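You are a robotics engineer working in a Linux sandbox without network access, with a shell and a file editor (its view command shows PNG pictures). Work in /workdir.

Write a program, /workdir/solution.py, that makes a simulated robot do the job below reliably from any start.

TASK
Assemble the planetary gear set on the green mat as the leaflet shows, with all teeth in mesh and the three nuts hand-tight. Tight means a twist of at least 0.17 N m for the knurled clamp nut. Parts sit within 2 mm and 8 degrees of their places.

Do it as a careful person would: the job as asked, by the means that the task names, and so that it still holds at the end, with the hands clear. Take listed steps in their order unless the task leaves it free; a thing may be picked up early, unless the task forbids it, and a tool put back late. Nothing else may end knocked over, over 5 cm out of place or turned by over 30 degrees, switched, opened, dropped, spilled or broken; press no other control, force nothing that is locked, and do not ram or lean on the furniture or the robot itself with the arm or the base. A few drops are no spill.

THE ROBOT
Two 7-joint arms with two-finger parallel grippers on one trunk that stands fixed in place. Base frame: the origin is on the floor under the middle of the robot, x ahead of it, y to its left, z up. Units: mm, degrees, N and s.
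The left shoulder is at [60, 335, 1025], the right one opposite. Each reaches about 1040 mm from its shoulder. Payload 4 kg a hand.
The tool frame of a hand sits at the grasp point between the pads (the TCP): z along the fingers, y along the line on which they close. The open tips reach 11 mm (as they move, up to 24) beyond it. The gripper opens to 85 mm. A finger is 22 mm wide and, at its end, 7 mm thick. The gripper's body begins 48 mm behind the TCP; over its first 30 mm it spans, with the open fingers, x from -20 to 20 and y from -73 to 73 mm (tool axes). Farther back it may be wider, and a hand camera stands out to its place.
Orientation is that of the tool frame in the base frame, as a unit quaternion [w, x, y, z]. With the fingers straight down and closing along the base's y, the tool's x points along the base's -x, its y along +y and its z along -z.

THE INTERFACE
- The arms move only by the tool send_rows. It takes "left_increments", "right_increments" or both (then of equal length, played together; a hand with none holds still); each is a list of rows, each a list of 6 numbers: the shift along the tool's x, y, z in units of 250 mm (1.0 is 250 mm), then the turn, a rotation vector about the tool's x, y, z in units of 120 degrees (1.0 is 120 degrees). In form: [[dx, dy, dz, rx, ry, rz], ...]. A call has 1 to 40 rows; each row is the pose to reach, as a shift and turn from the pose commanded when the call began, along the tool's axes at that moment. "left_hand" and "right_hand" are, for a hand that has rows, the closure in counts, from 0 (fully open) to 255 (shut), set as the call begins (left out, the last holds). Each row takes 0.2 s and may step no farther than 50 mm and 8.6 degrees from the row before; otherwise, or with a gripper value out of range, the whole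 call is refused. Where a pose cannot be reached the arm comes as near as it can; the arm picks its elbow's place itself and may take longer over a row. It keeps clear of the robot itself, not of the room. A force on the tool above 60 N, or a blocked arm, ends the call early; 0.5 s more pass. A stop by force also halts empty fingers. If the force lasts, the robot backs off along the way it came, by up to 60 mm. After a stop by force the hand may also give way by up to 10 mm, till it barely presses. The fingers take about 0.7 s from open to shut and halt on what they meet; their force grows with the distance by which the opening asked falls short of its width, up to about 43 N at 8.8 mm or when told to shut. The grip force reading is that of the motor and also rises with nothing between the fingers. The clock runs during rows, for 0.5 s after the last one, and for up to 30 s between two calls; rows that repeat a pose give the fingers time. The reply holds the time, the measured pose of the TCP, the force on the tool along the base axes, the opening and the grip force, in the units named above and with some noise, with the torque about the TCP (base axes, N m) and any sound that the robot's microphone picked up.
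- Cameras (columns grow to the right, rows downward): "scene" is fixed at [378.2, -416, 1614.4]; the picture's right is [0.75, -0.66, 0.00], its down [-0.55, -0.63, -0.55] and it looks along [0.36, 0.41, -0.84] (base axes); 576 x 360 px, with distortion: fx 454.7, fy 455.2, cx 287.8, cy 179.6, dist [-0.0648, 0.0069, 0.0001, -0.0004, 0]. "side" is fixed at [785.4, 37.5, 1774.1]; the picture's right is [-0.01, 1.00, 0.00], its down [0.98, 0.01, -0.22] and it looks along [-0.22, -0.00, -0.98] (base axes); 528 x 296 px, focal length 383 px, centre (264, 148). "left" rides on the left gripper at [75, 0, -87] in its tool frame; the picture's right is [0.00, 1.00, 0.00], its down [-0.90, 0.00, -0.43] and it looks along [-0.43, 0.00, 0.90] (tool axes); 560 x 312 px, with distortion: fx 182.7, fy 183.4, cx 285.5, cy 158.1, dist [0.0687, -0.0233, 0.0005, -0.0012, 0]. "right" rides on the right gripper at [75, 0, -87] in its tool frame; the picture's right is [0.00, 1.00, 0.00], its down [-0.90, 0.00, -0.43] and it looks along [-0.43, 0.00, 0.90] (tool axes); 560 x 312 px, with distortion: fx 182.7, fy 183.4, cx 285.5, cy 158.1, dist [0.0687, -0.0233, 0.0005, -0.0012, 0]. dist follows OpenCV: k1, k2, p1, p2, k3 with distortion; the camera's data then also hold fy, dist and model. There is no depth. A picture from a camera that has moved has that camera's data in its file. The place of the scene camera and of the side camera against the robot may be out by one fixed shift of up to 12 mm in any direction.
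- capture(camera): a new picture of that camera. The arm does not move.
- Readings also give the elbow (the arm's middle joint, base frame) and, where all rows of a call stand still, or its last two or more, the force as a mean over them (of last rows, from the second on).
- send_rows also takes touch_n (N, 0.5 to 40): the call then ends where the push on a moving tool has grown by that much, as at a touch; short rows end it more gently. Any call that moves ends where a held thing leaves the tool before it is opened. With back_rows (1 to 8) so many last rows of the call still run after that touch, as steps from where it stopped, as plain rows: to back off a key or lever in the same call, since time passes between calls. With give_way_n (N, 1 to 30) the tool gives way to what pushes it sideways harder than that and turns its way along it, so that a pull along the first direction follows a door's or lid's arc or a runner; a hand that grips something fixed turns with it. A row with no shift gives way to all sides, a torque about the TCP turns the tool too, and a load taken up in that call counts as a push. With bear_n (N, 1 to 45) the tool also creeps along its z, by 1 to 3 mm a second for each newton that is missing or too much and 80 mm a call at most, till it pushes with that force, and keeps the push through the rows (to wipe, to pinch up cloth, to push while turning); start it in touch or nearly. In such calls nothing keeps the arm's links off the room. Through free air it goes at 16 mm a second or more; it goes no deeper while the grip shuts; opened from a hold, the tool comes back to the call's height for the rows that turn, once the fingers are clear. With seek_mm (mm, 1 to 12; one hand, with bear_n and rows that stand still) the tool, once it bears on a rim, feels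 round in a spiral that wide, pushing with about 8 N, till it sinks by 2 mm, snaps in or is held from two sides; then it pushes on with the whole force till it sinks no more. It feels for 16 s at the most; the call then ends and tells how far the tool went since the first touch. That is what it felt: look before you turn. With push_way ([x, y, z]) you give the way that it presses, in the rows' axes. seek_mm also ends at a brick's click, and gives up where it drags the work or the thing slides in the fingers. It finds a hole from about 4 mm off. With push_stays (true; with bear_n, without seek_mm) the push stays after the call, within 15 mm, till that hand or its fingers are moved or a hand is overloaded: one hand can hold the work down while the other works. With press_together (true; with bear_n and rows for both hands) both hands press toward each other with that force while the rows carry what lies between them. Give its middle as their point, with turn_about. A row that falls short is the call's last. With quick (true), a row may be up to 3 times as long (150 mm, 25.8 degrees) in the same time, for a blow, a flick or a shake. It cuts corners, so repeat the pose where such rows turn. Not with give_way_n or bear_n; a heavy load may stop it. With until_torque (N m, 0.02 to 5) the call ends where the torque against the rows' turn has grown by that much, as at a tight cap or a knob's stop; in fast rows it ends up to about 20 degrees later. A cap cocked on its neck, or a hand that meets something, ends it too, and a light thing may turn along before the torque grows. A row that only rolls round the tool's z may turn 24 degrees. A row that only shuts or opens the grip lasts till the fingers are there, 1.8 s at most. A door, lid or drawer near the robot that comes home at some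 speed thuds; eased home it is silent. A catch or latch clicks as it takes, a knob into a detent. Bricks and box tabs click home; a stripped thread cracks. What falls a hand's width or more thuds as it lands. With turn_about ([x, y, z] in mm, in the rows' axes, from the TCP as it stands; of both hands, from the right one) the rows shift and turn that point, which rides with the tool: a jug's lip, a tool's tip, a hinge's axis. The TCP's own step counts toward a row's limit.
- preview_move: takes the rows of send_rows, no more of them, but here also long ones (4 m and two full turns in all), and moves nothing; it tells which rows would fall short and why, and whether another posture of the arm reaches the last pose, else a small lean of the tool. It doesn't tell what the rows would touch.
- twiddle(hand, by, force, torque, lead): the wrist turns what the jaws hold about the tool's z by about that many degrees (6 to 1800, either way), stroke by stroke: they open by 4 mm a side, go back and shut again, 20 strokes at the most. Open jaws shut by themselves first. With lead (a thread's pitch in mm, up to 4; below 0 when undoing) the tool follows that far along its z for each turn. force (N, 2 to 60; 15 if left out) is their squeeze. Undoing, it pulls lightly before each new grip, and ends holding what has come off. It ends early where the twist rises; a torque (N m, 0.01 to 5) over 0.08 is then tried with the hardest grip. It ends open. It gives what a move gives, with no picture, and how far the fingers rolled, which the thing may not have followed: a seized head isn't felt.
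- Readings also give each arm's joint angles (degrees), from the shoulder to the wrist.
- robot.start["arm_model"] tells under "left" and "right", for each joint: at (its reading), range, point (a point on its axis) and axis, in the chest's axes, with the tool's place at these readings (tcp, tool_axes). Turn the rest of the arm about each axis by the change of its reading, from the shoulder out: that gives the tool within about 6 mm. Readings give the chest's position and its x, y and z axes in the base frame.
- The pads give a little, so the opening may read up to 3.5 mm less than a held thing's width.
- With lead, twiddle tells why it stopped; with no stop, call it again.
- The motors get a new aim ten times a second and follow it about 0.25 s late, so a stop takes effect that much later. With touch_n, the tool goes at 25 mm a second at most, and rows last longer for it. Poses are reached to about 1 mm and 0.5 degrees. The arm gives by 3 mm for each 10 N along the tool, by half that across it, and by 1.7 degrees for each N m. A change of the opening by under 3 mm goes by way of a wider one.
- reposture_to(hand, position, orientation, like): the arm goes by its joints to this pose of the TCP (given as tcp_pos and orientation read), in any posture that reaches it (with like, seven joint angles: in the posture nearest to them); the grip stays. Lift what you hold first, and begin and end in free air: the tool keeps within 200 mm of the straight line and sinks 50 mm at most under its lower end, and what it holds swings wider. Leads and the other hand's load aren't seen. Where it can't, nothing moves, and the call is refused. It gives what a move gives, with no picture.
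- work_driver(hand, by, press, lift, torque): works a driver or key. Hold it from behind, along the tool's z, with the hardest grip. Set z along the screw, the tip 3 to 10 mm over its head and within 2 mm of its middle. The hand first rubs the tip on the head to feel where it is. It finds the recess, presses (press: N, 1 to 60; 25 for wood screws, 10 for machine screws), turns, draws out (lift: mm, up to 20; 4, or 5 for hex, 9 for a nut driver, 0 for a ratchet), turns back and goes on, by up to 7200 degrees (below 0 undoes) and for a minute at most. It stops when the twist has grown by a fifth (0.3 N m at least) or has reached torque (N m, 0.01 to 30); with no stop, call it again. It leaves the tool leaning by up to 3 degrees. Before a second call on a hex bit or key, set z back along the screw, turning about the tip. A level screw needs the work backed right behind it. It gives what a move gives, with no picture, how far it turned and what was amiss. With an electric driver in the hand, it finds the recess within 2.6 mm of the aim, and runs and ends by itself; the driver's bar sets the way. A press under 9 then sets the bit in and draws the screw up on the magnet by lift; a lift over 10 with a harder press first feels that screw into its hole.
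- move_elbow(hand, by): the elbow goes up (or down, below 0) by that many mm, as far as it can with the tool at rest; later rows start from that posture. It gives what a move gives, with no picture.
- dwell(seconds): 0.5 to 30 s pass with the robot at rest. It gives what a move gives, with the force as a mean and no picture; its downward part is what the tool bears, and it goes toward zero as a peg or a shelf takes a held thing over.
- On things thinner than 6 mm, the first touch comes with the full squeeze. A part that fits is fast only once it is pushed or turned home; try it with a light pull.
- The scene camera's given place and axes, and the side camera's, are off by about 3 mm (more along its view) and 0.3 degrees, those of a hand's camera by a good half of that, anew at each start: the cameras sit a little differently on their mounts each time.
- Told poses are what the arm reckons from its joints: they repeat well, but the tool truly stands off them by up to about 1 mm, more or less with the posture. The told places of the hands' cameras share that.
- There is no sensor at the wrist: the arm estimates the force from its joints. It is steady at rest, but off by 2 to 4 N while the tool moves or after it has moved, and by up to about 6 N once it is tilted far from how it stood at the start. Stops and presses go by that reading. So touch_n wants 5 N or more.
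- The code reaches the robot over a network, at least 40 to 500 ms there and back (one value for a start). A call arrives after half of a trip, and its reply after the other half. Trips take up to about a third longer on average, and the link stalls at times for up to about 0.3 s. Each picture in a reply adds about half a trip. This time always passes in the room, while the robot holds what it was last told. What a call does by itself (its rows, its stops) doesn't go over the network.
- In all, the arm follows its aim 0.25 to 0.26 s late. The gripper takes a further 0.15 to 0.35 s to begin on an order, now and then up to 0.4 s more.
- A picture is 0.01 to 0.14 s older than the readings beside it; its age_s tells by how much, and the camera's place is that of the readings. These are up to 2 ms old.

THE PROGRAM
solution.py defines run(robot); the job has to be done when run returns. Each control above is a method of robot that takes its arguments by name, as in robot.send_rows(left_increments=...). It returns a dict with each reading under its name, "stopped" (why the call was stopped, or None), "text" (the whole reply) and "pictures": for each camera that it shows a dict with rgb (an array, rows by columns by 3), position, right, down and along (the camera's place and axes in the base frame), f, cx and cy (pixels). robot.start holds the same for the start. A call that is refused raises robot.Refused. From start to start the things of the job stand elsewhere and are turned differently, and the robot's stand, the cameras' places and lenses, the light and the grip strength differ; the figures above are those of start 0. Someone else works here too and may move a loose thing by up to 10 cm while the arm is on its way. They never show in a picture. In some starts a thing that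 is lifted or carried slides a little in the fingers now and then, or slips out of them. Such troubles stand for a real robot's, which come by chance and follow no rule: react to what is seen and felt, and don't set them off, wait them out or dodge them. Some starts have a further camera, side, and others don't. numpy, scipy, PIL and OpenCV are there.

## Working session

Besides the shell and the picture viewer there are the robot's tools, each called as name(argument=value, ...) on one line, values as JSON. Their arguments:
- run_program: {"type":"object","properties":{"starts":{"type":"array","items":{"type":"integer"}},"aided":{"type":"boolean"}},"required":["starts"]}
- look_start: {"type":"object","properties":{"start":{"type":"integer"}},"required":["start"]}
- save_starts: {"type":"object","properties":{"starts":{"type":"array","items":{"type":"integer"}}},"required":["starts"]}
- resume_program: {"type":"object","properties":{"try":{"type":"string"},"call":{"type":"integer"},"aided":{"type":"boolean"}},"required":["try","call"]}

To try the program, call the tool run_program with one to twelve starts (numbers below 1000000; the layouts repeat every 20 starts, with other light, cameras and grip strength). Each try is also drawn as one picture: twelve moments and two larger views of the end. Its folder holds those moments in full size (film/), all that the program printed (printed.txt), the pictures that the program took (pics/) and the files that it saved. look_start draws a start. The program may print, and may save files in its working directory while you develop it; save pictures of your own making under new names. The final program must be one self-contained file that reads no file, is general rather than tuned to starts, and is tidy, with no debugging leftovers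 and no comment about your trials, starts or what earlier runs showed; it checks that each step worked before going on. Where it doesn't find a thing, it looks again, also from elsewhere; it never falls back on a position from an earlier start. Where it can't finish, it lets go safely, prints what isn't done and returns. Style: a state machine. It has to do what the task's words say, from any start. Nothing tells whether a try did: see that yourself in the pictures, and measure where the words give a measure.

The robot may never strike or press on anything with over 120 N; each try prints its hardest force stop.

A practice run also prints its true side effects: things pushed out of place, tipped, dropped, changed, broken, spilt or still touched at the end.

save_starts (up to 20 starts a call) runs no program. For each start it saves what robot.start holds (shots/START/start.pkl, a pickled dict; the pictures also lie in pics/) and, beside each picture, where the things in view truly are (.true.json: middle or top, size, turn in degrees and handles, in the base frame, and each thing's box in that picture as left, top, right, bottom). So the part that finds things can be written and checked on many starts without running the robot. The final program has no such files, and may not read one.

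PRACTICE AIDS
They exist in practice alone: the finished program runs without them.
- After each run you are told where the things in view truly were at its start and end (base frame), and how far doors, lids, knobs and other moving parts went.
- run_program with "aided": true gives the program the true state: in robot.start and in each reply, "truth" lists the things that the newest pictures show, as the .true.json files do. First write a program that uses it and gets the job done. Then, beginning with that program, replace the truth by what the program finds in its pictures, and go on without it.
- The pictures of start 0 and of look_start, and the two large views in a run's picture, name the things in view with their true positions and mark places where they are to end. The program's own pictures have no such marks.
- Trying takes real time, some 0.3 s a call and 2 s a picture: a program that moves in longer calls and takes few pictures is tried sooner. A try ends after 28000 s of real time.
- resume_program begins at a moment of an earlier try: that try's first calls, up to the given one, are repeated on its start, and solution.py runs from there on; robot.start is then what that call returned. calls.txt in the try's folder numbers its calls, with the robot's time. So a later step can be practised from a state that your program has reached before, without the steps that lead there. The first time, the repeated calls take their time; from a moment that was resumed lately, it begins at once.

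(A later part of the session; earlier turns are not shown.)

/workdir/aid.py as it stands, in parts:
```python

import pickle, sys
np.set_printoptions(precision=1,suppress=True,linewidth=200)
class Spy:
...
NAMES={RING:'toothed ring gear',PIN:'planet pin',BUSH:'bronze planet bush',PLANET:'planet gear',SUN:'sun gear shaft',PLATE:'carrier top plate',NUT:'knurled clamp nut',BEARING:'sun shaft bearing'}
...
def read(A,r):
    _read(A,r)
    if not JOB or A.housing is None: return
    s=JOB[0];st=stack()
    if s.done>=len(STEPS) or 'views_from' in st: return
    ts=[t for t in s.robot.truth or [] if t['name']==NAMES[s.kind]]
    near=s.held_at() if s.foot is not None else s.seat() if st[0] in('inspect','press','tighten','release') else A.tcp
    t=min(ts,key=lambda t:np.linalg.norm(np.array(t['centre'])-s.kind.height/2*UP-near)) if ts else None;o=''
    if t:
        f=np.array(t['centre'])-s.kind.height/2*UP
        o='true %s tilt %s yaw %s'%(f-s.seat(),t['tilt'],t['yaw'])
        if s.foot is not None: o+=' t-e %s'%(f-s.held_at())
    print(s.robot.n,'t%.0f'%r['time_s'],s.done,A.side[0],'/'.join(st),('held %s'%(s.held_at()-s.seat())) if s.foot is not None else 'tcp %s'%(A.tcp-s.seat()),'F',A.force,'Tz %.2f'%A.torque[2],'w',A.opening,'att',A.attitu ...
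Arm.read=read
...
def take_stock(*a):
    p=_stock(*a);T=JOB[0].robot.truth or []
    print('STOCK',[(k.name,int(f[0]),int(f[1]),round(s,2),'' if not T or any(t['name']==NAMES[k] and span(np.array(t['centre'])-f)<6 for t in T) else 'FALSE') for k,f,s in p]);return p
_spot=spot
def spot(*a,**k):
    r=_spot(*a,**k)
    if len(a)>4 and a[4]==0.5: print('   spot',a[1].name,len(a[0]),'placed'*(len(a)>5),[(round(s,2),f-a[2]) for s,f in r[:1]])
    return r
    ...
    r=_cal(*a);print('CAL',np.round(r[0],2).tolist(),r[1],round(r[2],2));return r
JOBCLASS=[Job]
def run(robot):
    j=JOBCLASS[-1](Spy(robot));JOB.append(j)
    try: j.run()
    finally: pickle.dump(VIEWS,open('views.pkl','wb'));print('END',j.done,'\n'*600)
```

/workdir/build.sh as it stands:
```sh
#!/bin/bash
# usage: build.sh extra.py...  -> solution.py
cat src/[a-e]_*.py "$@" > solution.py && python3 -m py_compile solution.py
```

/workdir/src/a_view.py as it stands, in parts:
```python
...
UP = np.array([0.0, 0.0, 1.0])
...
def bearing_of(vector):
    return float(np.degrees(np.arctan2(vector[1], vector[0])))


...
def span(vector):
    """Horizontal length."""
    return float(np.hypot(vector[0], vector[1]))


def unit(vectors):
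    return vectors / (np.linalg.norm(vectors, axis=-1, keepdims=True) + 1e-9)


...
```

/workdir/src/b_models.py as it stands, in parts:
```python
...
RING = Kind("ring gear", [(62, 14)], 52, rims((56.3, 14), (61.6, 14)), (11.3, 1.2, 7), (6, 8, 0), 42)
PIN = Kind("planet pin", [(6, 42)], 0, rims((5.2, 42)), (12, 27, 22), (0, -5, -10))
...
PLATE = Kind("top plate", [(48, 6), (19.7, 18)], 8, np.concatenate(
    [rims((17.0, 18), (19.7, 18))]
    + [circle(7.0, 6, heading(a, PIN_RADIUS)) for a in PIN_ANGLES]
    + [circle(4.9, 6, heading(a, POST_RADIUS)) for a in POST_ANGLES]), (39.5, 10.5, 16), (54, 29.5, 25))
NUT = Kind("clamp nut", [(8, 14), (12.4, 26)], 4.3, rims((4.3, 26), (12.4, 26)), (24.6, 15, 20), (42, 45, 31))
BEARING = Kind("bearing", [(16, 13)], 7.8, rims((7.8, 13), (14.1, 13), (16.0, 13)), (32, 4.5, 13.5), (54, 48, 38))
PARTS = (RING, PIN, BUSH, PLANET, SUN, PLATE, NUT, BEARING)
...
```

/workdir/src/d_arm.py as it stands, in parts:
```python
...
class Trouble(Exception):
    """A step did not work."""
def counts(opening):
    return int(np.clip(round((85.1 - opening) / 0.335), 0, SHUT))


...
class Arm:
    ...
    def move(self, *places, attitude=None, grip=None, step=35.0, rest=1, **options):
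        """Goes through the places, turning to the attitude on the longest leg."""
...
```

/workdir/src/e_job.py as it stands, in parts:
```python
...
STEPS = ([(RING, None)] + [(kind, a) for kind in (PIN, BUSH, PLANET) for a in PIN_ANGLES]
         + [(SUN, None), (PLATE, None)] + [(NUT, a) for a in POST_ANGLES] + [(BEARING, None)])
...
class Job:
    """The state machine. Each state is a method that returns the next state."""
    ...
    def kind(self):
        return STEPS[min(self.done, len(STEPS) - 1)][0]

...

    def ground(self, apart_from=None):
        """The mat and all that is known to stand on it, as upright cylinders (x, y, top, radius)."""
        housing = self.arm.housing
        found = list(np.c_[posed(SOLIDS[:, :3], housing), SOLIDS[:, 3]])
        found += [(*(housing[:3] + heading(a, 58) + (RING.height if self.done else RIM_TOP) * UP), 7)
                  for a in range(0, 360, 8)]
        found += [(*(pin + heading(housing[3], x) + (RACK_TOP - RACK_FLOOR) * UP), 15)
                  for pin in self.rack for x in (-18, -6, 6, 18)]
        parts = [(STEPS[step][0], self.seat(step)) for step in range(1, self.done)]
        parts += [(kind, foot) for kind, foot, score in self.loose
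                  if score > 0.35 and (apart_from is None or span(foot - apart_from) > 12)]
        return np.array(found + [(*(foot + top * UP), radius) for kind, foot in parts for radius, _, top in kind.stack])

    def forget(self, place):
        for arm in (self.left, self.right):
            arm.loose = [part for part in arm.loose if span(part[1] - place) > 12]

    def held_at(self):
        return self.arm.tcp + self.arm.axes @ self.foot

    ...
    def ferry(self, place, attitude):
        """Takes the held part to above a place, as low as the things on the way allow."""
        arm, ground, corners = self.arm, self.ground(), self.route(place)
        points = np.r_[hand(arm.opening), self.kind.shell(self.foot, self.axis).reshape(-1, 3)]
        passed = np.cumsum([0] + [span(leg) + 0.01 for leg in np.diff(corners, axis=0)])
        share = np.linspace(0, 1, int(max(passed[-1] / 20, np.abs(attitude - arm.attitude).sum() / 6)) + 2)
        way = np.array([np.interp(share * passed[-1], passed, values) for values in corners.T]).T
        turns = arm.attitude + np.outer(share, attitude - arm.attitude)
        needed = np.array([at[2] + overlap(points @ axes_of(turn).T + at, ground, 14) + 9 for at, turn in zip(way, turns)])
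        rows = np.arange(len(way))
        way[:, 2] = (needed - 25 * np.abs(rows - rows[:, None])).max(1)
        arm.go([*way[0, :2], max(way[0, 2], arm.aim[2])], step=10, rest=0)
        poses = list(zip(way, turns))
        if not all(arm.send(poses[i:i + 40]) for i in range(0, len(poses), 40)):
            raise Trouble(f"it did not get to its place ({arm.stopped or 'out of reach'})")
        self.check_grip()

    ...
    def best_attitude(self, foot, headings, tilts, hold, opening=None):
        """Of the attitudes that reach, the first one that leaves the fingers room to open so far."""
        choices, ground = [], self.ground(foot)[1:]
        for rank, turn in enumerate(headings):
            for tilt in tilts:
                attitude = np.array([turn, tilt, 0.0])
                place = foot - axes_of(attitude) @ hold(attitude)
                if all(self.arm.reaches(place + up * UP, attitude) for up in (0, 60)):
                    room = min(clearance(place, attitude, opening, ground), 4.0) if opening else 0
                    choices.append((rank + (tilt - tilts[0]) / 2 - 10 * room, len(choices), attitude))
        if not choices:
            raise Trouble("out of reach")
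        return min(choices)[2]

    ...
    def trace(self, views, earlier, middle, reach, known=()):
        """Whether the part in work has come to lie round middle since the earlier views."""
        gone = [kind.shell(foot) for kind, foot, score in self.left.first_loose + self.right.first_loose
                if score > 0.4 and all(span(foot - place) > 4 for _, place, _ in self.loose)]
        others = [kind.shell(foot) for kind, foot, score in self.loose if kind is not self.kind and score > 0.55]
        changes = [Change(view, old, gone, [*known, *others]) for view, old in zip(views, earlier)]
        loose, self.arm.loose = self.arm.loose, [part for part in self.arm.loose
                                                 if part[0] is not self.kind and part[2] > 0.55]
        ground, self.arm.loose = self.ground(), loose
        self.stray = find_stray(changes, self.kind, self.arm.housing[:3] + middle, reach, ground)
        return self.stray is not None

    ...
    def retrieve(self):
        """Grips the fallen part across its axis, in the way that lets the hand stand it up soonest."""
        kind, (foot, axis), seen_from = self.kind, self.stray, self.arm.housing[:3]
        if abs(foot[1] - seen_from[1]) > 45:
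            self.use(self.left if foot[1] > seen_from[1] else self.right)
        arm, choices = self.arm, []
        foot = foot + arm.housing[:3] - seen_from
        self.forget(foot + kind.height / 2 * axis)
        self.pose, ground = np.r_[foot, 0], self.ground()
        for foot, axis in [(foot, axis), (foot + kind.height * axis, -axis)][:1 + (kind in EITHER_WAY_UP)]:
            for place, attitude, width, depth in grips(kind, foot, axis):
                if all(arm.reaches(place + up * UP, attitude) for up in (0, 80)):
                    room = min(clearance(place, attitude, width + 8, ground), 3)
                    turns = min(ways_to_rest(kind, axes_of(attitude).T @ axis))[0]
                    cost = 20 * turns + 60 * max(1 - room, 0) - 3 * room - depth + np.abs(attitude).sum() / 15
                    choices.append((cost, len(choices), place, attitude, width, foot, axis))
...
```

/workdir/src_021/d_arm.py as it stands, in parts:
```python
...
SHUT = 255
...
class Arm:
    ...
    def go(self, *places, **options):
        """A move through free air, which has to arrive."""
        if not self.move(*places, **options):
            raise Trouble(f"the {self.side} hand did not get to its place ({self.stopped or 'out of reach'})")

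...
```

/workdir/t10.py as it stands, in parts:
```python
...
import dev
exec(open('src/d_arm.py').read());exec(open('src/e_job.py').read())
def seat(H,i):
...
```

```bash
cd /workdir && python3 - <<'E'
def sub(f,a,b,n=1):
    s=open(f).read(); assert s.count(a)>=1,(f,a); open(f,'w').write(s.replace(a,b) if n==0 else s.replace(a,b,n))
f='src/e_job.py'
sub(f,'''    def ground(self, apart_from=None):
        """The mat and all that is known to stand on it, as upright cylinders (x, y, top, radius)."""''','''    def ground(self, matters=lambda kind, foot, score: True):
        """The mat and all that is known to stand on it, as upright cylinders (x, y, top, radius)."""''')
sub(f,'''        parts += [(kind, foot) for kind, foot, score in self.loose
                  if score > 0.35 and (apart_from is None or span(foot - apart_from) > 12)]
''','''        parts += [part[:2] for part in self.loose if part[2] > 0.35 and matters(*part)]
''')
sub(f,'self.ground(foot)[1:]','self.ground(lambda kind, place, score: span(place - foot) > 12)[1:]')
sub(f,'''        loose, self.arm.loose = self.arm.loose, [part for part in self.arm.loose
                                                 if part[0] is not self.kind and part[2] > 0.55]
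        ground, self.arm.loose = self.ground(), loose
''','''        ground = self.ground(lambda kind, foot, score: kind is not self.kind and score > 0.55)
''')
sub(f,'''arm.go([*way[0, :2], max(way[0, 2], arm.aim[2])], step=10, rest=0)''','''arm.go(way[0], step=10, rest=0)''')
sub(f,'''    def forget(self, place):
        for arm in (self.left, self.right):
            arm.loose = [part for part in arm.loose if span(part[1] - place) > 12]''','''    def forget(self, place, reach=12):
        for arm in (self.left, self.right):
            arm.loose = [part for part in arm.loose if span(part[1] - place) > reach]''')
sub(f,'self.forget(foot + kind.height / 2 * axis)','self.forget(foot + kind.height / 2 * axis, max(kind.radius, kind.height / 2))')
sub('src/b_models.py','(32, 4.5, 13.5)','(32, 4.5, 9.5)')
s=open('aid.py').read()
s=s.replace("JOBCLASS=[Job]","""_stray=find_stray
def find_stray(ch,kind,*a):
    p=_stray(ch,kind,*a);T=[t for t in JOB[0].robot.truth or [] if t['name']==NAMES[kind]]
    c=None if p is None else p[0]+kind.height/2*p[1]
    print('STRAY',kind.name,c,None if p is None else (round(np.degrees(np.arccos(p[1][2]))),round(bearing_of(p[1]))),'TRUE',[(np.int32(t['centre']).tolist(),t['tilt']) for t in T]);return p
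_stock=_stock
JOBCLASS=[Job]""")
s=s.replace("print('STOCK',[(k.name,int(f[0]),int(f[1]),round(s,2),'' if not T or any(t['name']==NAMES[k] and span(np.array(t['centre'])-f)<6 for t in T) else 'FALSE') for k,f,s in p]);return p","print('STOCK',' '.join('%s:%d,%d=%.2f%s'%(k.name.split()[-1],f[0],f[1],s,'' if not T or any(t['name']==NAMES[k] and span(np.array(t['centre'])-f)<6 for t in T) else '!') for k,f,s in p));return p")
s=s.replace("[(round(s,2),f-a[2]) for s,f in r[:1]])","*['%.2f %s'%(s,f-a[2]) for s,f in r[:1]])")
s=s.replace("'att',A.attitude[:2].round()","'att',A.attitude.round()")
s=s.replace("print('END',j.done,'\\n'*600)","print('END',j.done)")
# keep the log out of the tool's reply
s=s.replace("import pickle, sys\n","import pickle, sys, builtins\nLOG=open('log.txt','w')\ndef print(*a): builtins.print(*a,file=LOG,flush=True)\n")
s=s.replace("print('END',j.done)","print('END',j.done);builtins.print('END',j.done,'of',len(STEPS))")
open('aid.py','w').write(s)
E
cat > drop2.py <<'E'

STEPS[:]=[STEPS[i] for i in (0,1,4,7,10,11,12,15)]
class Dropper(Job):
    """drops each part once on its way"""
    dropped=None
    def ferry(s,place,attitude):
        if s.dropped is None: s.dropped=set(); s.rng=np.random.default_rng(int(abs(s.robot.start['left_tcp_pos'][0])*10)+SEED)
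        if s.done in s.dropped or s.kind in SPARE: return Job.ferry(s,place,attitude)
        s.dropped.add(s.done); A=s.arm; u=s.rng.uniform(*RANGE)
        at=A.aim+(place-A.aim)*u; tip=s.rng.random()<TIP and s.kind not in(RING,PLATE,PIN)
        Job.ferry(s,at,A.attitude+([s.rng.uniform(-40,40),42,0] if tip else [0,0,0]))
        if tip: A.go(A.aim+8*UP)
        print('DROP',s.kind.name,'u %.2f'%u,'tip',tip,'at',s.held_at())
        A.move(A.aim+unit((place-A.aim)*[1,1,0])*15+30*UP,grip=counts(s.kind.width+6),step=12)
        A.move(A.aim+30*UP); A.move(grip=SHUT,rest=5)
        raise Trouble('test drop')
JOBCLASS.append(Dropper)
SEED,RANGE,TIP,SPARE=0,(.1,.9),.7,()
E
./build.sh aid.py drop2.py
```

```text
(no output)
```

run_program(starts=[2,3], aided=true)

```text
start 2: the program ran to its end; ended at 4053 s after 1674 calls; force stops 0; side effects: none; picture: runs/023_start2/film.png
truly, at the start (base frame, mm): toothed ring gear middle [620.0, 225.0, 737.0], turned -128.0 degrees; planet pin middle [645.0, -95.0, 755.0], turned 137.0 degrees; bronze planet bush middle [568.0, -163.0, 742.0], turned -124.0 degrees; planet gear middle [663.0, -185.0, 742.0], turned 66.0 degrees; planet pin middle [695.0, -95.0, 755.0], turned -13.0 degrees; bronze planet bush middle [586.0, -247.0, 742.0], turned 106.0 degrees; planet gear middle [665.0, -270.0, 742.0], turned -7.0 degrees; planet pin middle [745.0, -95.0, 755.0], turned 85.0 degrees; bronze planet bush middle [535.0, 42.0, 742.0], turned -139.0 degrees; planet gear middle [747.0, -176.0, 742.0], turned 125.0 degrees; sun gear shaft middle [640.0, 401.0, 757.0], turned 35.0 degrees; carrier top plate middle [770.0, 211.0, 739.0], turned -163.0 degrees; sun shaft bearing middle [789.0, -278.0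, 736.0], turned 179.0 degrees; knurled clamp nut middle [597.0, 346.0, 743.0], turned 10.0 degrees; knurled clamp nut middle [704.0, 345.0, 743.0], turned -23.0 degrees; knurled clamp nut middle [904.0, 341.0, 743.0], turned 1.0 degrees
truly, at the end (base frame, mm): toothed ring gear middle [705.0, 40.0, 771.0], turned -77.0 degrees; planet pin middle [645.0, -95.0, 755.0], turned 137.0 degrees; bronze planet bush middle [739.0, 40.0, 776.0], turned -125.0 degrees; planet gear middle [740.0, 41.0, 776.0], turned 85.0 degrees; planet pin middle [615.0, 192.0, 751.0], turned 12.0 degrees; bronze planet bush middle [586.0, -247.0, 742.0], turned 106.0 degrees; planet gear middle [665.0, -270.0, 742.0], turned -7.0 degrees; planet pin middle [739.0, 40.0, 775.0], turned 85.0 degrees; bronze planet bush middle [566.0, 249.0, 742.0], turned -104.0 degrees; planet gear middle [576.0, -170.0, 742.0], turned 4.0 degrees; sun gear shaft middle [834.0, 304.0, 743.0], turned -121.0 degrees; carrier top plate middle [770.0, 211.0, 739.0], turned -163.0 degrees; sun shaft bearing middle [789.0, -278.0, 736.0], turned 179.0 degrees; knurled clamp nut middle [597.0, 346.0, 743.0], turned 10.0 degrees; knurled clamp nut middle [705.0, 349.0, 743.0], turned -23.0 degrees; knurled clamp nut middle [904.0, 341.0, 743.0], turned 1.0 degrees
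END 4 of 8

start 3: the program ran to its end; ended at 609 s after 275 calls; force stops 0; side effects: none; picture: runs/023_start3/film.png
truly, at the start (base frame, mm): toothed ring gear middle [620.0, 225.0, 737.0], turned -128.0 degrees; planet pin middle [645.0, -95.0, 755.0], turned 137.0 degrees; bronze planet bush middle [584.0, -123.0, 742.0], turned -92.0 degrees; planet gear middle [659.0, -172.0, 742.0], turned 38.0 degrees; planet pin middle [695.0, -95.0, 755.0], turned -13.0 degrees; bronze planet bush middle [686.0, -229.0, 742.0], turned 163.0 degrees; planet gear middle [686.0, -306.0, 742.0], turned 1.0 degrees; planet pin middle [745.0, -95.0, 755.0], turned 85.0 degrees; bronze planet bush middle [576.0, -27.0, 742.0], turned -140.0 degrees; planet gear middle [762.0, -166.0, 742.0], turned 129.0 degrees; sun gear shaft middle [564.0, 341.0, 757.0], turned 20.0 degrees; carrier top plate middle [771.0, 197.0, 739.0], turned -168.0 degrees; sun shaft bearing middle [735.0, -230.0, 736.0], turned 176.0 degrees; knurled clamp nut middle [620.0, 386.0, 743.0], turned -28.0 degrees; knurled clamp nut middle [785.0, 298.0, 743.0], turned 9.0 degrees; knurled clamp nut middle [827.0, 358.0, 743.0], turned 30.0 degrees
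truly, at the end (base frame, mm): toothed ring gear middle [705.0, 40.0, 771.0], turned -77.0 degrees; planet pin middle [645.0, -95.0, 755.0], turned 137.0 degrees; bronze planet bush middle [584.0, -123.0, 742.0], turned -92.0 degrees; planet gear middle [659.0, -172.0, 742.0], turned 38.0 degrees; planet pin middle [590.0, -230.0, 751.0], turned 108.0 degrees; bronze planet bush middle [686.0, -229.0, 742.0], turned 163.0 degrees; planet gear middle [686.0, -306.0, 742.0], turned 1.0 degrees; planet pin middle [732.0, -8.0, 799.0], turned 85.0 degrees; bronze planet bush middle [576.0, -27.0, 742.0], turned -140.0 degrees; planet gear middle [762.0, -166.0, 742.0], turned 129.0 degrees; sun gear shaft middle [564.0, 341.0, 757.0], turned 20.0 degrees; carrier top plate middle [771.0, 197.0, 739.0], turned -168.0 degrees; sun shaft bearing middle [735.0, -230.0, 736.0], turned 176.0 degrees; knurled clamp nut middle [620.0, 386.0, 743.0], turned -28.0 degrees; knurled clamp nut middle [785.0, 298.0, 743.0], turned 9.0 degrees; knurled clamp nut middle [827.0, 358.0, 743.0], turned 30.0 degrees
END 1 of 8
```

```bash
cd /workdir && for s in 3 2; do echo == $s; grep -v "^[0-9]* t[0-9]\|spot\|STOCK\|CAL\|heard: \(click\|thud\)" runs/023_start$s/log.txt | cut -c1-220 | awk '!seen[$0]++ || /DROP/' | head -70; done
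```

```text
== 3
DROP ring gear u 0.25 tip False at [641.  178.  749.8]
ring gear: test drop
STRAY ring gear None None TRUE [([641, 177, 742], 5)]
STRAY ring gear [641.4 177.8 744.8] (5, 128) TRUE [([641, 177, 742], 5)]
DROP planet pin u 0.36 tip False at [709.  -45.7 759.7]
planet pin: test drop
STRAY planet pin [704.4 -62.2 745. ] (111, 81) TRUE [([645, -95, 755], 0), ([705, -63, 744], 64), ([745, -95, 755], 0)]
planet pin: it did not get to its place (out of reach)
planet pin: the right hand did not get to its place (out of reach)
Not done: planet pin, bush, planet gear, sun shaft, top plate, clamp nut, bearing
END 1
== 2
DROP ring gear u 0.63 tip False at [673.6 107.4 814. ]
ring gear: test drop
STRAY ring gear None None TRUE [([654, 189, 737], 0)]
STRAY ring gear [653.6 188.9 742.9] (4, 134) TRUE [([654, 189, 737], 0)]
DROP planet pin u 0.29 tip False at [708.3 -56.7 751.9]
planet pin: test drop
STRAY planet pin [671.6 -66.4 735.1] (89, -23) TRUE [([645, -95, 755], 0), ([672, -64, 736], 90), ([745, -95, 755], 0)]
STRAY planet pin None None TRUE [([645, -95, 755], 0), ([615, 191, 736], 90), ([745, -95, 755], 0)]
STRAY planet pin [614.8 190.  736.5] (91, 2) TRUE [([645, -95, 755], 0), ([615, 191, 736], 90), ([745, -95, 755], 0)]
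DROP bush u 0.74 tip True at [706.6  58.2 816.7]
bush: test drop
STRAY bush [721.5  48.7 774.5] (91, -141) TRUE [([568, -163, 742], 0), ([586, -247, 742], 0), ([722, 49, 773], 90)]
STRAY bush None None TRUE [([568, -163, 742], 0), ([586, -247, 742], 0), ([565, 249, 739], 90)]
STRAY bush [564.2 249.  739.9] (89, 0) TRUE [([568, -163, 742], 0), ([586, -247, 742], 0), ([565, 249, 739], 90)]
bush: the left hand did not get to its place (out of reach)
STRAY bush None None TRUE [([568, -163, 742], 0), ([586, -247, 742], 0), ([566, 249, 742], 0)]
STRAY bush [565.2 248.6 743.2] (179, 165) TRUE [([568, -163, 742], 0), ([586, -247, 742], 0), ([566, 249, 742], 0)]
DROP planet gear u 0.76 tip True at [761.3 -30.5 808.9]
planet gear: test drop
STRAY planet gear None None TRUE [([663, -185, 742], 0), ([665, -270, 742], 0), ([815, -97, 742], 180)]
STRAY planet gear [814.3 -98.1 752.3] (174, -14) TRUE [([663, -185, 742], 0), ([665, -270, 742], 0), ([815, -97, 742], 180)]
STRAY planet gear None None TRUE [([663, -185, 742], 0), ([665, -270, 742], 0), ([516, -169, 742], 180)]
STRAY planet gear [ 514.  -169.6  747.6] (19, 6) TRUE [([663, -185, 742], 0), ([665, -270, 742], 0), ([516, -169, 742], 180)]
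DROP sun shaft u 0.27 tip True at [692.7 322.4 776.3]
sun shaft: test drop
STRAY sun shaft None None TRUE [([834, 304, 743], 103)]
sun shaft: none is in sight
Not done: sun shaft, top plate, clamp nut, bearing
END 4
```

```bash
cd /workdir; ls; wc -l src/*; cat build.sh; cat src/a_view.py
```

```text
__pycache__
aid.py
build.sh
cal.pkl
cal2.pkl
cal3.pkl
dd.py
dev.py
drop1.py
drop2.py
fit0.py
geo.py
kin.py
mont.py
mot.py
o1
o2
pics
runs
shots
solution.py
src
src_021
start0
t1.py
t10.py
t11.py
t12.py
t13.py
t14.py
t15.py
t16.py
t2.py
t3.py
t4.py
t5.py
t6.py
t7.py
t8.py
t9.py
v
x1.py
x2.py
xlib.py
  215 src/a_view.py
   88 src/b_models.py
  288 src/c_find.py
  134 src/d_arm.py
  591 src/e_job.py
 1316 total
#!/bin/bash
# usage: build.sh extra.py...  -> solution.py
cat src/[a-e]_*.py "$@" > solution.py && python3 -m py_compile solution.py
from functools import cached_property

import cv2
import numpy as np
from scipy.ndimage import maximum_filter
from scipy.optimize import least_squares
from scipy.spatial.transform import Rotation

UP = np.array([0.0, 0.0, 1.0])


def rot(axis, degrees):
    return Rotation.from_euler(axis, degrees, degrees=True).as_matrix()


def heading(degrees, length=1.0):
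    return length * np.array([np.cos(np.radians(degrees)), np.sin(np.radians(degrees)), 0.0])


def bearing_of(vector):
    return float(np.degrees(np.arctan2(vector[1], vector[0])))


def wrap(angle, period=360.0):
    return (angle + period / 2) % period - period / 2


def span(vector):
    """Horizontal length."""
    return float(np.hypot(vector[0], vector[1]))


def unit(vectors):
    return vectors / (np.linalg.norm(vectors, axis=-1, keepdims=True) + 1e-9)


def spokes(axis):
    """Unit vectors all round an axis."""
    first, angle = unit(np.cross(axis, (0.53, 0.31, 0.79))), np.radians(np.arange(0, 360, 15))[:, None]
    return np.cos(angle) * first[..., None, :] + np.sin(angle) * np.cross(axis, first)[..., None, :]


def gaps(points, ground):
    """How far, up to 15 mm, each point is clear of the ground: upright cylinders (x, y, top, radius)."""
    least, flat = np.full(points.shape[:-1], 15.0), points.reshape(-1, 3)
    beside = np.hypot(*(ground[:, :2] - ground[:, :2].clip(flat[:, :2].min(0), flat[:, :2].max(0))).T)
    for x, y, top, radius in ground[(beside < ground[:, 3] + 15) & (ground[:, 2] > flat[:, 2].min() - 15)]:
        gap = np.maximum(np.hypot(points[..., 0] - x, points[..., 1] - y) - radius, points[..., 2] - top)
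        least = np.minimum(least, gap)
    return least


def overlap(points, ground, margin):
    """By how much some points have to rise to be over all of the ground that is within margin of them."""
    over = np.hypot(points[:, :1] - ground[:, 0], points[:, 1:2] - ground[:, 1]) < ground[:, 3] + margin
    return (ground[:, 2] - points[:, 2:])[over].max()


# ---------------------------------------------------------------- pictures

CAMERA_AT = np.array([75.0, 0.0, -87.0])
CAMERA_AXES = np.array([[0, 1, 0], [-1, 0, 0], [0, 0, 1]]) @ rot("y", 25.5)


def tip_length(opening):
    """How far the fingertips reach beyond the TCP."""
    return float(np.interp(opening, (0, 13, 21, 31, 45, 65, 85), (24.6, 24.8, 24.6, 23.9, 22.3, 18.3, 11.6)))


def finger(opening, side):
    """Points that fill a finger and its links, in the tool frame."""
    sections = ((0, 7), (10, 8), (20, 10), (30, 15), (40, 22), (50, 32), (70, 40))
    return np.array([(x * (11 + back / 10), side * (opening / 2 + y * thick), tip_length(opening) - back)
                     for back, thick in sections for x in (-1, -0.5, 0, 0.5, 1) for y in (0, 0.5, 1)])


class View:
    """A picture of a hand camera. mount corrects its place and axes on the tool, and shift takes
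    its given place into the frame of the arm's own readings."""

    def __init__(self, picture, mount, shift, opening):
        self.rgb = np.asarray(picture["rgb"], np.float32)
        self.focal = np.array([picture["f"], picture.get("fy", picture["f"])])
        self.centre = np.array([picture["cx"], picture["cy"]]) - 0.5
        self.dist = picture.get("dist", np.zeros(5))
        self.opening = opening
        u, _, vt = np.linalg.svd([picture["right"], picture["down"], picture["along"]])
        self.tool = (u @ vt).T @ CAMERA_AXES
        self.tcp = np.asarray(picture["position"]) - self.tool @ CAMERA_AT + shift
        self.remount(mount)
        smooth = cv2.GaussianBlur(self.rgb, (0, 0), 0.6)
        self.slopes = [cv2.Scharr(smooth, -1, *way, scale=1 / 32) for way in ((1, 0), (0, 1))]

    def remount(self, mount):
        self.eye = self.tcp + self.tool @ (CAMERA_AT + mount[:3])
        turn = Rotation.from_rotvec(mount[3:], degrees=True).as_matrix()
        self.axes = CAMERA_AXES @ (self.tool @ turn).T

    def project(self, points):
        local = (points - self.eye) @ self.axes.T
        depth = np.maximum(local[..., 2], 1.0)
        x, y = np.clip(local[..., 0] / depth, -1.9, 1.9), np.clip(local[..., 1] / depth, -1.2, 1.2)
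        k1, k2, p1, p2, k3 = self.dist
        r2 = np.minimum(x * x + y * y, 3.2)
        gain = 1 + r2 * (k1 + r2 * (k2 + r2 * k3))
        bent = np.stack([x * gain + 2 * p1 * x * y + p2 * (r2 + 2 * x * x),
                         y * gain + 2 * p2 * x * y + p1 * (r2 + 2 * y * y)], -1)
        return bent * self.focal + self.centre

    def inside(self, pixels):
        height, width = self.rgb.shape[:2]
        return (pixels > 2).all(-1) & (pixels < [width - 3, height - 3]).all(-1)

    @cached_property
    def free(self):
        """The pixels that the hand leaves free."""
        mask = np.zeros(self.rgb.shape[:2], np.float32)
        mask[2:-30, 2:-2] = 1
        for side in (-1, 1):
            pixels = self.project(finger(self.opening, side) @ self.tool.T + self.tcp)
            cv2.fillConvexPoly(mask, cv2.convexHull(np.int32(pixels)), 0)
        return cv2.erode(mask, np.ones((5, 5)))

    def hidden_by(self, shells):
        mask = np.zeros(self.rgb.shape[:2], np.uint8)
        for pixels in (self.project(cylinder) for shell in shells for cylinder in shell):
            cv2.fillConvexPoly(mask, cv2.convexHull(np.int32(pixels)), 1)
        return cv2.dilate(mask, np.ones((7, 7)))

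    @cached_property
    def paints(self):
        """Masks of the materials, judged by their colour against the green of the mat."""
        log = np.log(self.rgb + 4)
        red, blue, light = log[..., 0] - log[..., 1], log[..., 2] - log[..., 1], log[..., 1]
        green = (red < -0.11) & (blue < 0.03) & (light > 3.8)
        red, blue, light = (tone - np.median(tone[green] if green.any() else tone) for tone in (red, blue, light))
        steel = (red > 0.17) & (red < 0.42) & (blue > 0.06) & (blue < 0.3) | (self.rgb.min(2) > 225)
        masks = {"mat": np.hypot(red, blue) < 0.12, "steel": steel, "coloured": ~steel, "dark": light < -0.55,
                 "black": steel & (light < -0.15), "warm": (red > 0.18) & (blue < 0.09)}
        return {name: mask.astype(np.float32) for name, mask in masks.items()}

    @staticmethod
    def sample(image, pixels):
        pixels = np.asarray(pixels, np.float32)
        return cv2.remap(image, pixels[..., 0], pixels[..., 1], cv2.INTER_CUBIC,
                         borderMode=cv2.BORDER_REPLICATE)

    def colours(self, points):
        return self.sample(self.rgb, self.project(points).reshape(-1, points.shape[-2], 2))

    def edges(self, points, ahead, reach):
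        """The strongest edge within reach pixels across each point of an outline."""
        pixels = self.project(points)
        along = self.project(ahead) - pixels
        normal = along[:, ::-1] * [1, -1] / (np.linalg.norm(along, axis=1, keepdims=True) + 1e-9)
        steps = np.arange(-reach, reach + 0.01, 0.1)
        track = pixels[:, None] + normal[:, None] * steps[:, None]
        gx, gy = (self.sample(slope, track) for slope in self.slopes)
        nx, ny = normal[:, 0, None, None], normal[:, 1, None, None]
        across = np.linalg.norm(gx * nx + gy * ny, axis=2)
        aslant = np.linalg.norm(gx * ny - gy * nx, axis=2)
        peak = (across[:, 1:-1] >= across[:, :-2]) & (across[:, 1:-1] > across[:, 2:])
        merit = np.where(peak & (across > 1.5 * aslant)[:, 1:-1], across[:, 1:-1], 0)
        best = (merit * np.exp(-(steps[1:-1] / reach) ** 2)).argmax(1)
        found = (merit[np.arange(len(best)), best] > 3.0) & self.inside(pixels)
        return pixels + normal * steps[1:-1][best, None], normal, found


def circle(radius, z, at=(0.0, 0.0), pitch=1.2):
    """An outline: pairs of a point and of a point just ahead of it."""
    count = int(np.clip(2 * np.pi * radius / pitch, 16, 120))
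    angle = np.linspace(0, 2 * np.pi, count, endpoint=False)[:, None] + [0, 0.01]
    return np.stack([at[0] + radius * np.cos(angle), at[1] + radius * np.sin(angle),
                     np.full_like(angle, z)], -1)


def segment(start, end, count):
    share = np.linspace(0, 1, count)[:, None, None] + np.array([0, 0.01])[:, None]
    return np.array(start) + share * (np.array(end) - start)


def posed(outline, pose):
    """An outline at a pose: x, y, z and yaw."""
    return outline @ rot("z", pose[3]).T + pose[:3]


def misses(view, points, seen):
    pixels, normal, found = seen
    return ((view.project(points) - pixels) * normal).sum(1)[found]


def soften(errors, scale=0.35):
    """Errors in pixels, bent so that least squares disregards strays."""
    return np.sign(errors) * np.sqrt(np.log1p((errors / scale) ** 2))


def fit(views, outline, pose, slack, reaches=(2.5, 1.8, 1.3, 1.0)):
    """Lays an outline on the edges in some views. slack is how far each number of the pose may be
    out. Returns the pose and, for each view, the share of the outline that has an edge under it."""
    prior, slack = np.array(pose, float), np.array(slack, float)
    free, pose = slack > 0, prior.copy()
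    for reach in reaches:
        model = posed(outline, pose)
        seen = [view.edges(model[:, 0], model[:, 1], reach) for view in views]

        def offsets(values):
            pose[free] = values
            return [misses(view, posed(outline[:, 0], pose), edges) for view, edges in zip(views, seen)]

        def errors(values):
            return np.r_[soften(np.concatenate(offsets(values)), 0.35 * reach),
                         2 * (values - prior[free]) / slack[free]]

        left = offsets(least_squares(errors, pose[free], x_scale=1.0, max_nfev=12).x)
    return pose, [float((np.abs(off) < 0.5).sum() / len(outline)) for off in left]
```

```bash
cd /workdir; cat src/b_models.py
```

```text
# ---------------------------------------------------------------- the shapes of things

PIN_ANGLES, PIN_RADIUS = (0.0, 120.0, 240.0), 33.75
POST_ANGLES, POST_RADIUS = (60.0, 180.0, 300.0), 40.0
FLOOR_HEIGHT = 34.0          # of the housing's floor over the mat
HOLES = np.concatenate([circle(6.5, 1, heading(a, PIN_RADIUS)) for a in PIN_ANGLES])
BASE = np.concatenate(
    [circle(66.07, 5.6)]
    + [circle(5.1, -18, (i * 60.07, j * 68.17)) for i in (-1, 1) for j in (-1, 1)]
    + [segment((i * 71.8, -62, -23.1), (i * 71.8, 62, -23.1), 24) for i in (-1, 1)]
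    + [segment((-55, j * 79.7, -23.1), (55, j * 79.7, -23.1), 24) for j in (-1, 1)])
OPEN_PADS = np.concatenate(
    [segment((7, j * 42.76, 9.7), (-7, j * 42.76, 9.7), 8) for j in (-1, 1)]
    + [segment((-11, j * 42.76, 1), (-11, j * 42.76, -19), 10) for j in (-1, 1)])


# The housing as upright cylinders (x, y, top, radius): the mat, the body, the base plate and the posts.
SOLIDS = np.array(
    [(0, 0, -FLOOR_HEIGHT, 1e4), (0, 0, 0, 66)]
    + [(x, y, -23, 12) for x in np.linspace(-60, 60, 9) for y in np.linspace(-68, 68, 9) if np.hypot(x, y) > 55]
    + [(*heading(a, POST_RADIUS)[:2], top, radius) for a in POST_ANGLES for top, radius in ((25, 7), (42, 4))])


def rims(*pairs):
    return np.concatenate([circle(radius, z) for radius, z in pairs])


class Kind:
    """A kind of part; heights count from its foot. Its profile is a stack of cylinders (radius, top)
    round a bore. Upright, it is gripped where it is `width` thick, with the fingertips `tips` over its
    foot; on its side, at `waist`. Over the housing's floor, its foot may first touch something at
    `entry`, is past all that could catch it at `past`, and rests at `seat`."""

    def __init__(self, name, profile, bore, outline, grips=(0, 0, 0), heights=(0, 0, 0), teeth=None):
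        self.name, self.bore, self.outline, self.teeth = name, bore, outline, teeth
        self.radius, self.height = max(profile)[0], profile[-1][1]
        self.stack = [(radius, low, high) for (_, low), (radius, high) in zip([(0, 0)] + profile, profile)]
        self.width, self.tips, self.waist = grips
        self.entry, self.past, self.seat = heights

    def shell(self, foot, axis=UP):
        """For each of its cylinders, points on both rims. foot and axis may be arrays of many."""
        around, axis = spokes(axis), axis[..., None, :]
        return np.stack([np.concatenate([z * axis + radius * around for z in ends], -2)
                         for radius, *ends in self.stack], -3) + foot[..., None, None, :]


HOUSING = Kind("housing", [(105, 0)], 0, np.concatenate([HOLES, BASE]))
RING = Kind("ring gear", [(62, 14)], 52, rims((56.3, 14), (61.6, 14)), (11.3, 1.2, 7), (6, 8, 0), 42)
PIN = Kind("planet pin", [(6, 42)], 0, rims((5.2, 42)), (12, 27, 22), (0, -5, -10))
BUSH = Kind("bush", [(9, 24)], 6.3, rims((6.4, 24), (8.8, 24)), (18, 16.5, 14), (32, 9, 0))
PLANET = Kind("planet gear", [(20, 13), (13.2, 24)], 9.3, rims((9.3, 24), (13.2, 24)),
              (26.5, 16.5, 14), (32, 9, 0), 15)
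SUN = Kind("sun shaft", [(16.5, 14), (7.5, 54)], 0, rims((7.5, 54)), (15, 36, 34), (24, 9, 0), 12)
PLATE = Kind("top plate", [(48, 6), (19.7, 18)], 8, np.concatenate(
    [rims((17.0, 18), (19.7, 18))]
    + [circle(7.0, 6, heading(a, PIN_RADIUS)) for a in PIN_ANGLES]
    + [circle(4.9, 6, heading(a, POST_RADIUS)) for a in POST_ANGLES]), (39.5, 10.5, 16), (54, 29.5, 25))
NUT = Kind("clamp nut", [(8, 14), (12.4, 26)], 4.3, rims((4.3, 26), (12.4, 26)), (24.6, 15, 20), (42, 45, 31))
BEARING = Kind("bearing", [(16, 13)], 7.8, rims((7.8, 13), (14.1, 13), (16.0, 13)), (32, 4.5, 9.5), (54, 48, 38))
PARTS = (RING, PIN, BUSH, PLANET, SUN, PLATE, NUT, BEARING)
EITHER_WAY_UP = (RING, PIN, BUSH, BEARING)

THREAD_PITCH, THREAD_TURNS = 1.25, 6
RACK_FLOOR, RACK_TOP = 4.0, 18.0        # over the mat
RING_WALL = 55.8             # the radius at which the ring is gripped
RIM_TOP, BOSS_TOP = 5.0, PLATE.seat + PLATE.height

# What tells the kinds apart: round edges (radius, height) and faces (paint, radii, height).
LOOKS = {
    HOUSING: (((66.0, 5.6),), (("steel", 0, 55, 0), ("warm", 70, 76, -23))),
    RING: (((56.3, 14), (61.6, 14)), (("steel", 57.5, 60.5, 14),)),
    PIN: (((5.6, 42),), (("steel", 0, 4.5, 42),)),
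    BUSH: (((6.2, 24), (9, 24)), (("warm", 7, 8.2, 24), ("dark", 0, 4, 24))),
    PLANET: (((9.3, 24), (13.2, 24)), (("steel", 10.3, 12.3, 24), ("steel", 14.5, 17, 13))),
    SUN: (((7.3, 54),), (("steel", 0, 6, 54), ("warm", 10, 13, 14))),
    PLATE: (((8.0, 12),), (("steel", 10, 26, 6), ("steel", 28, 38, 6))),
    NUT: (((4.3, 26), (12.4, 26)), (("black", 0, 11, 26),)),
    BEARING: (((7.8, 13), (16, 13)), (("warm", 11, 13, 13), ("steel", 8.3, 9.5, 13))),
}
# The same with the mat round it, and what still shows of a part in its place.
ON_MAT = {kind: (edges, faces + tuple((paint, max(kind.radius, 16) + 12, max(kind.radius, 16) + 28,
                                       -FLOOR_HEIGHT * (kind is HOUSING)) for paint in ("mat", "coloured")))
          for kind, (edges, faces) in LOOKS.items()}
IN_PLACE = {kind: (edges[-1:], faces[:1]) for kind, (edges, faces) in LOOKS.items()}
IN_PLACE[PLATE] = (((17, 18), (19.7, 18)), LOOKS[PLATE][1][:1])
```

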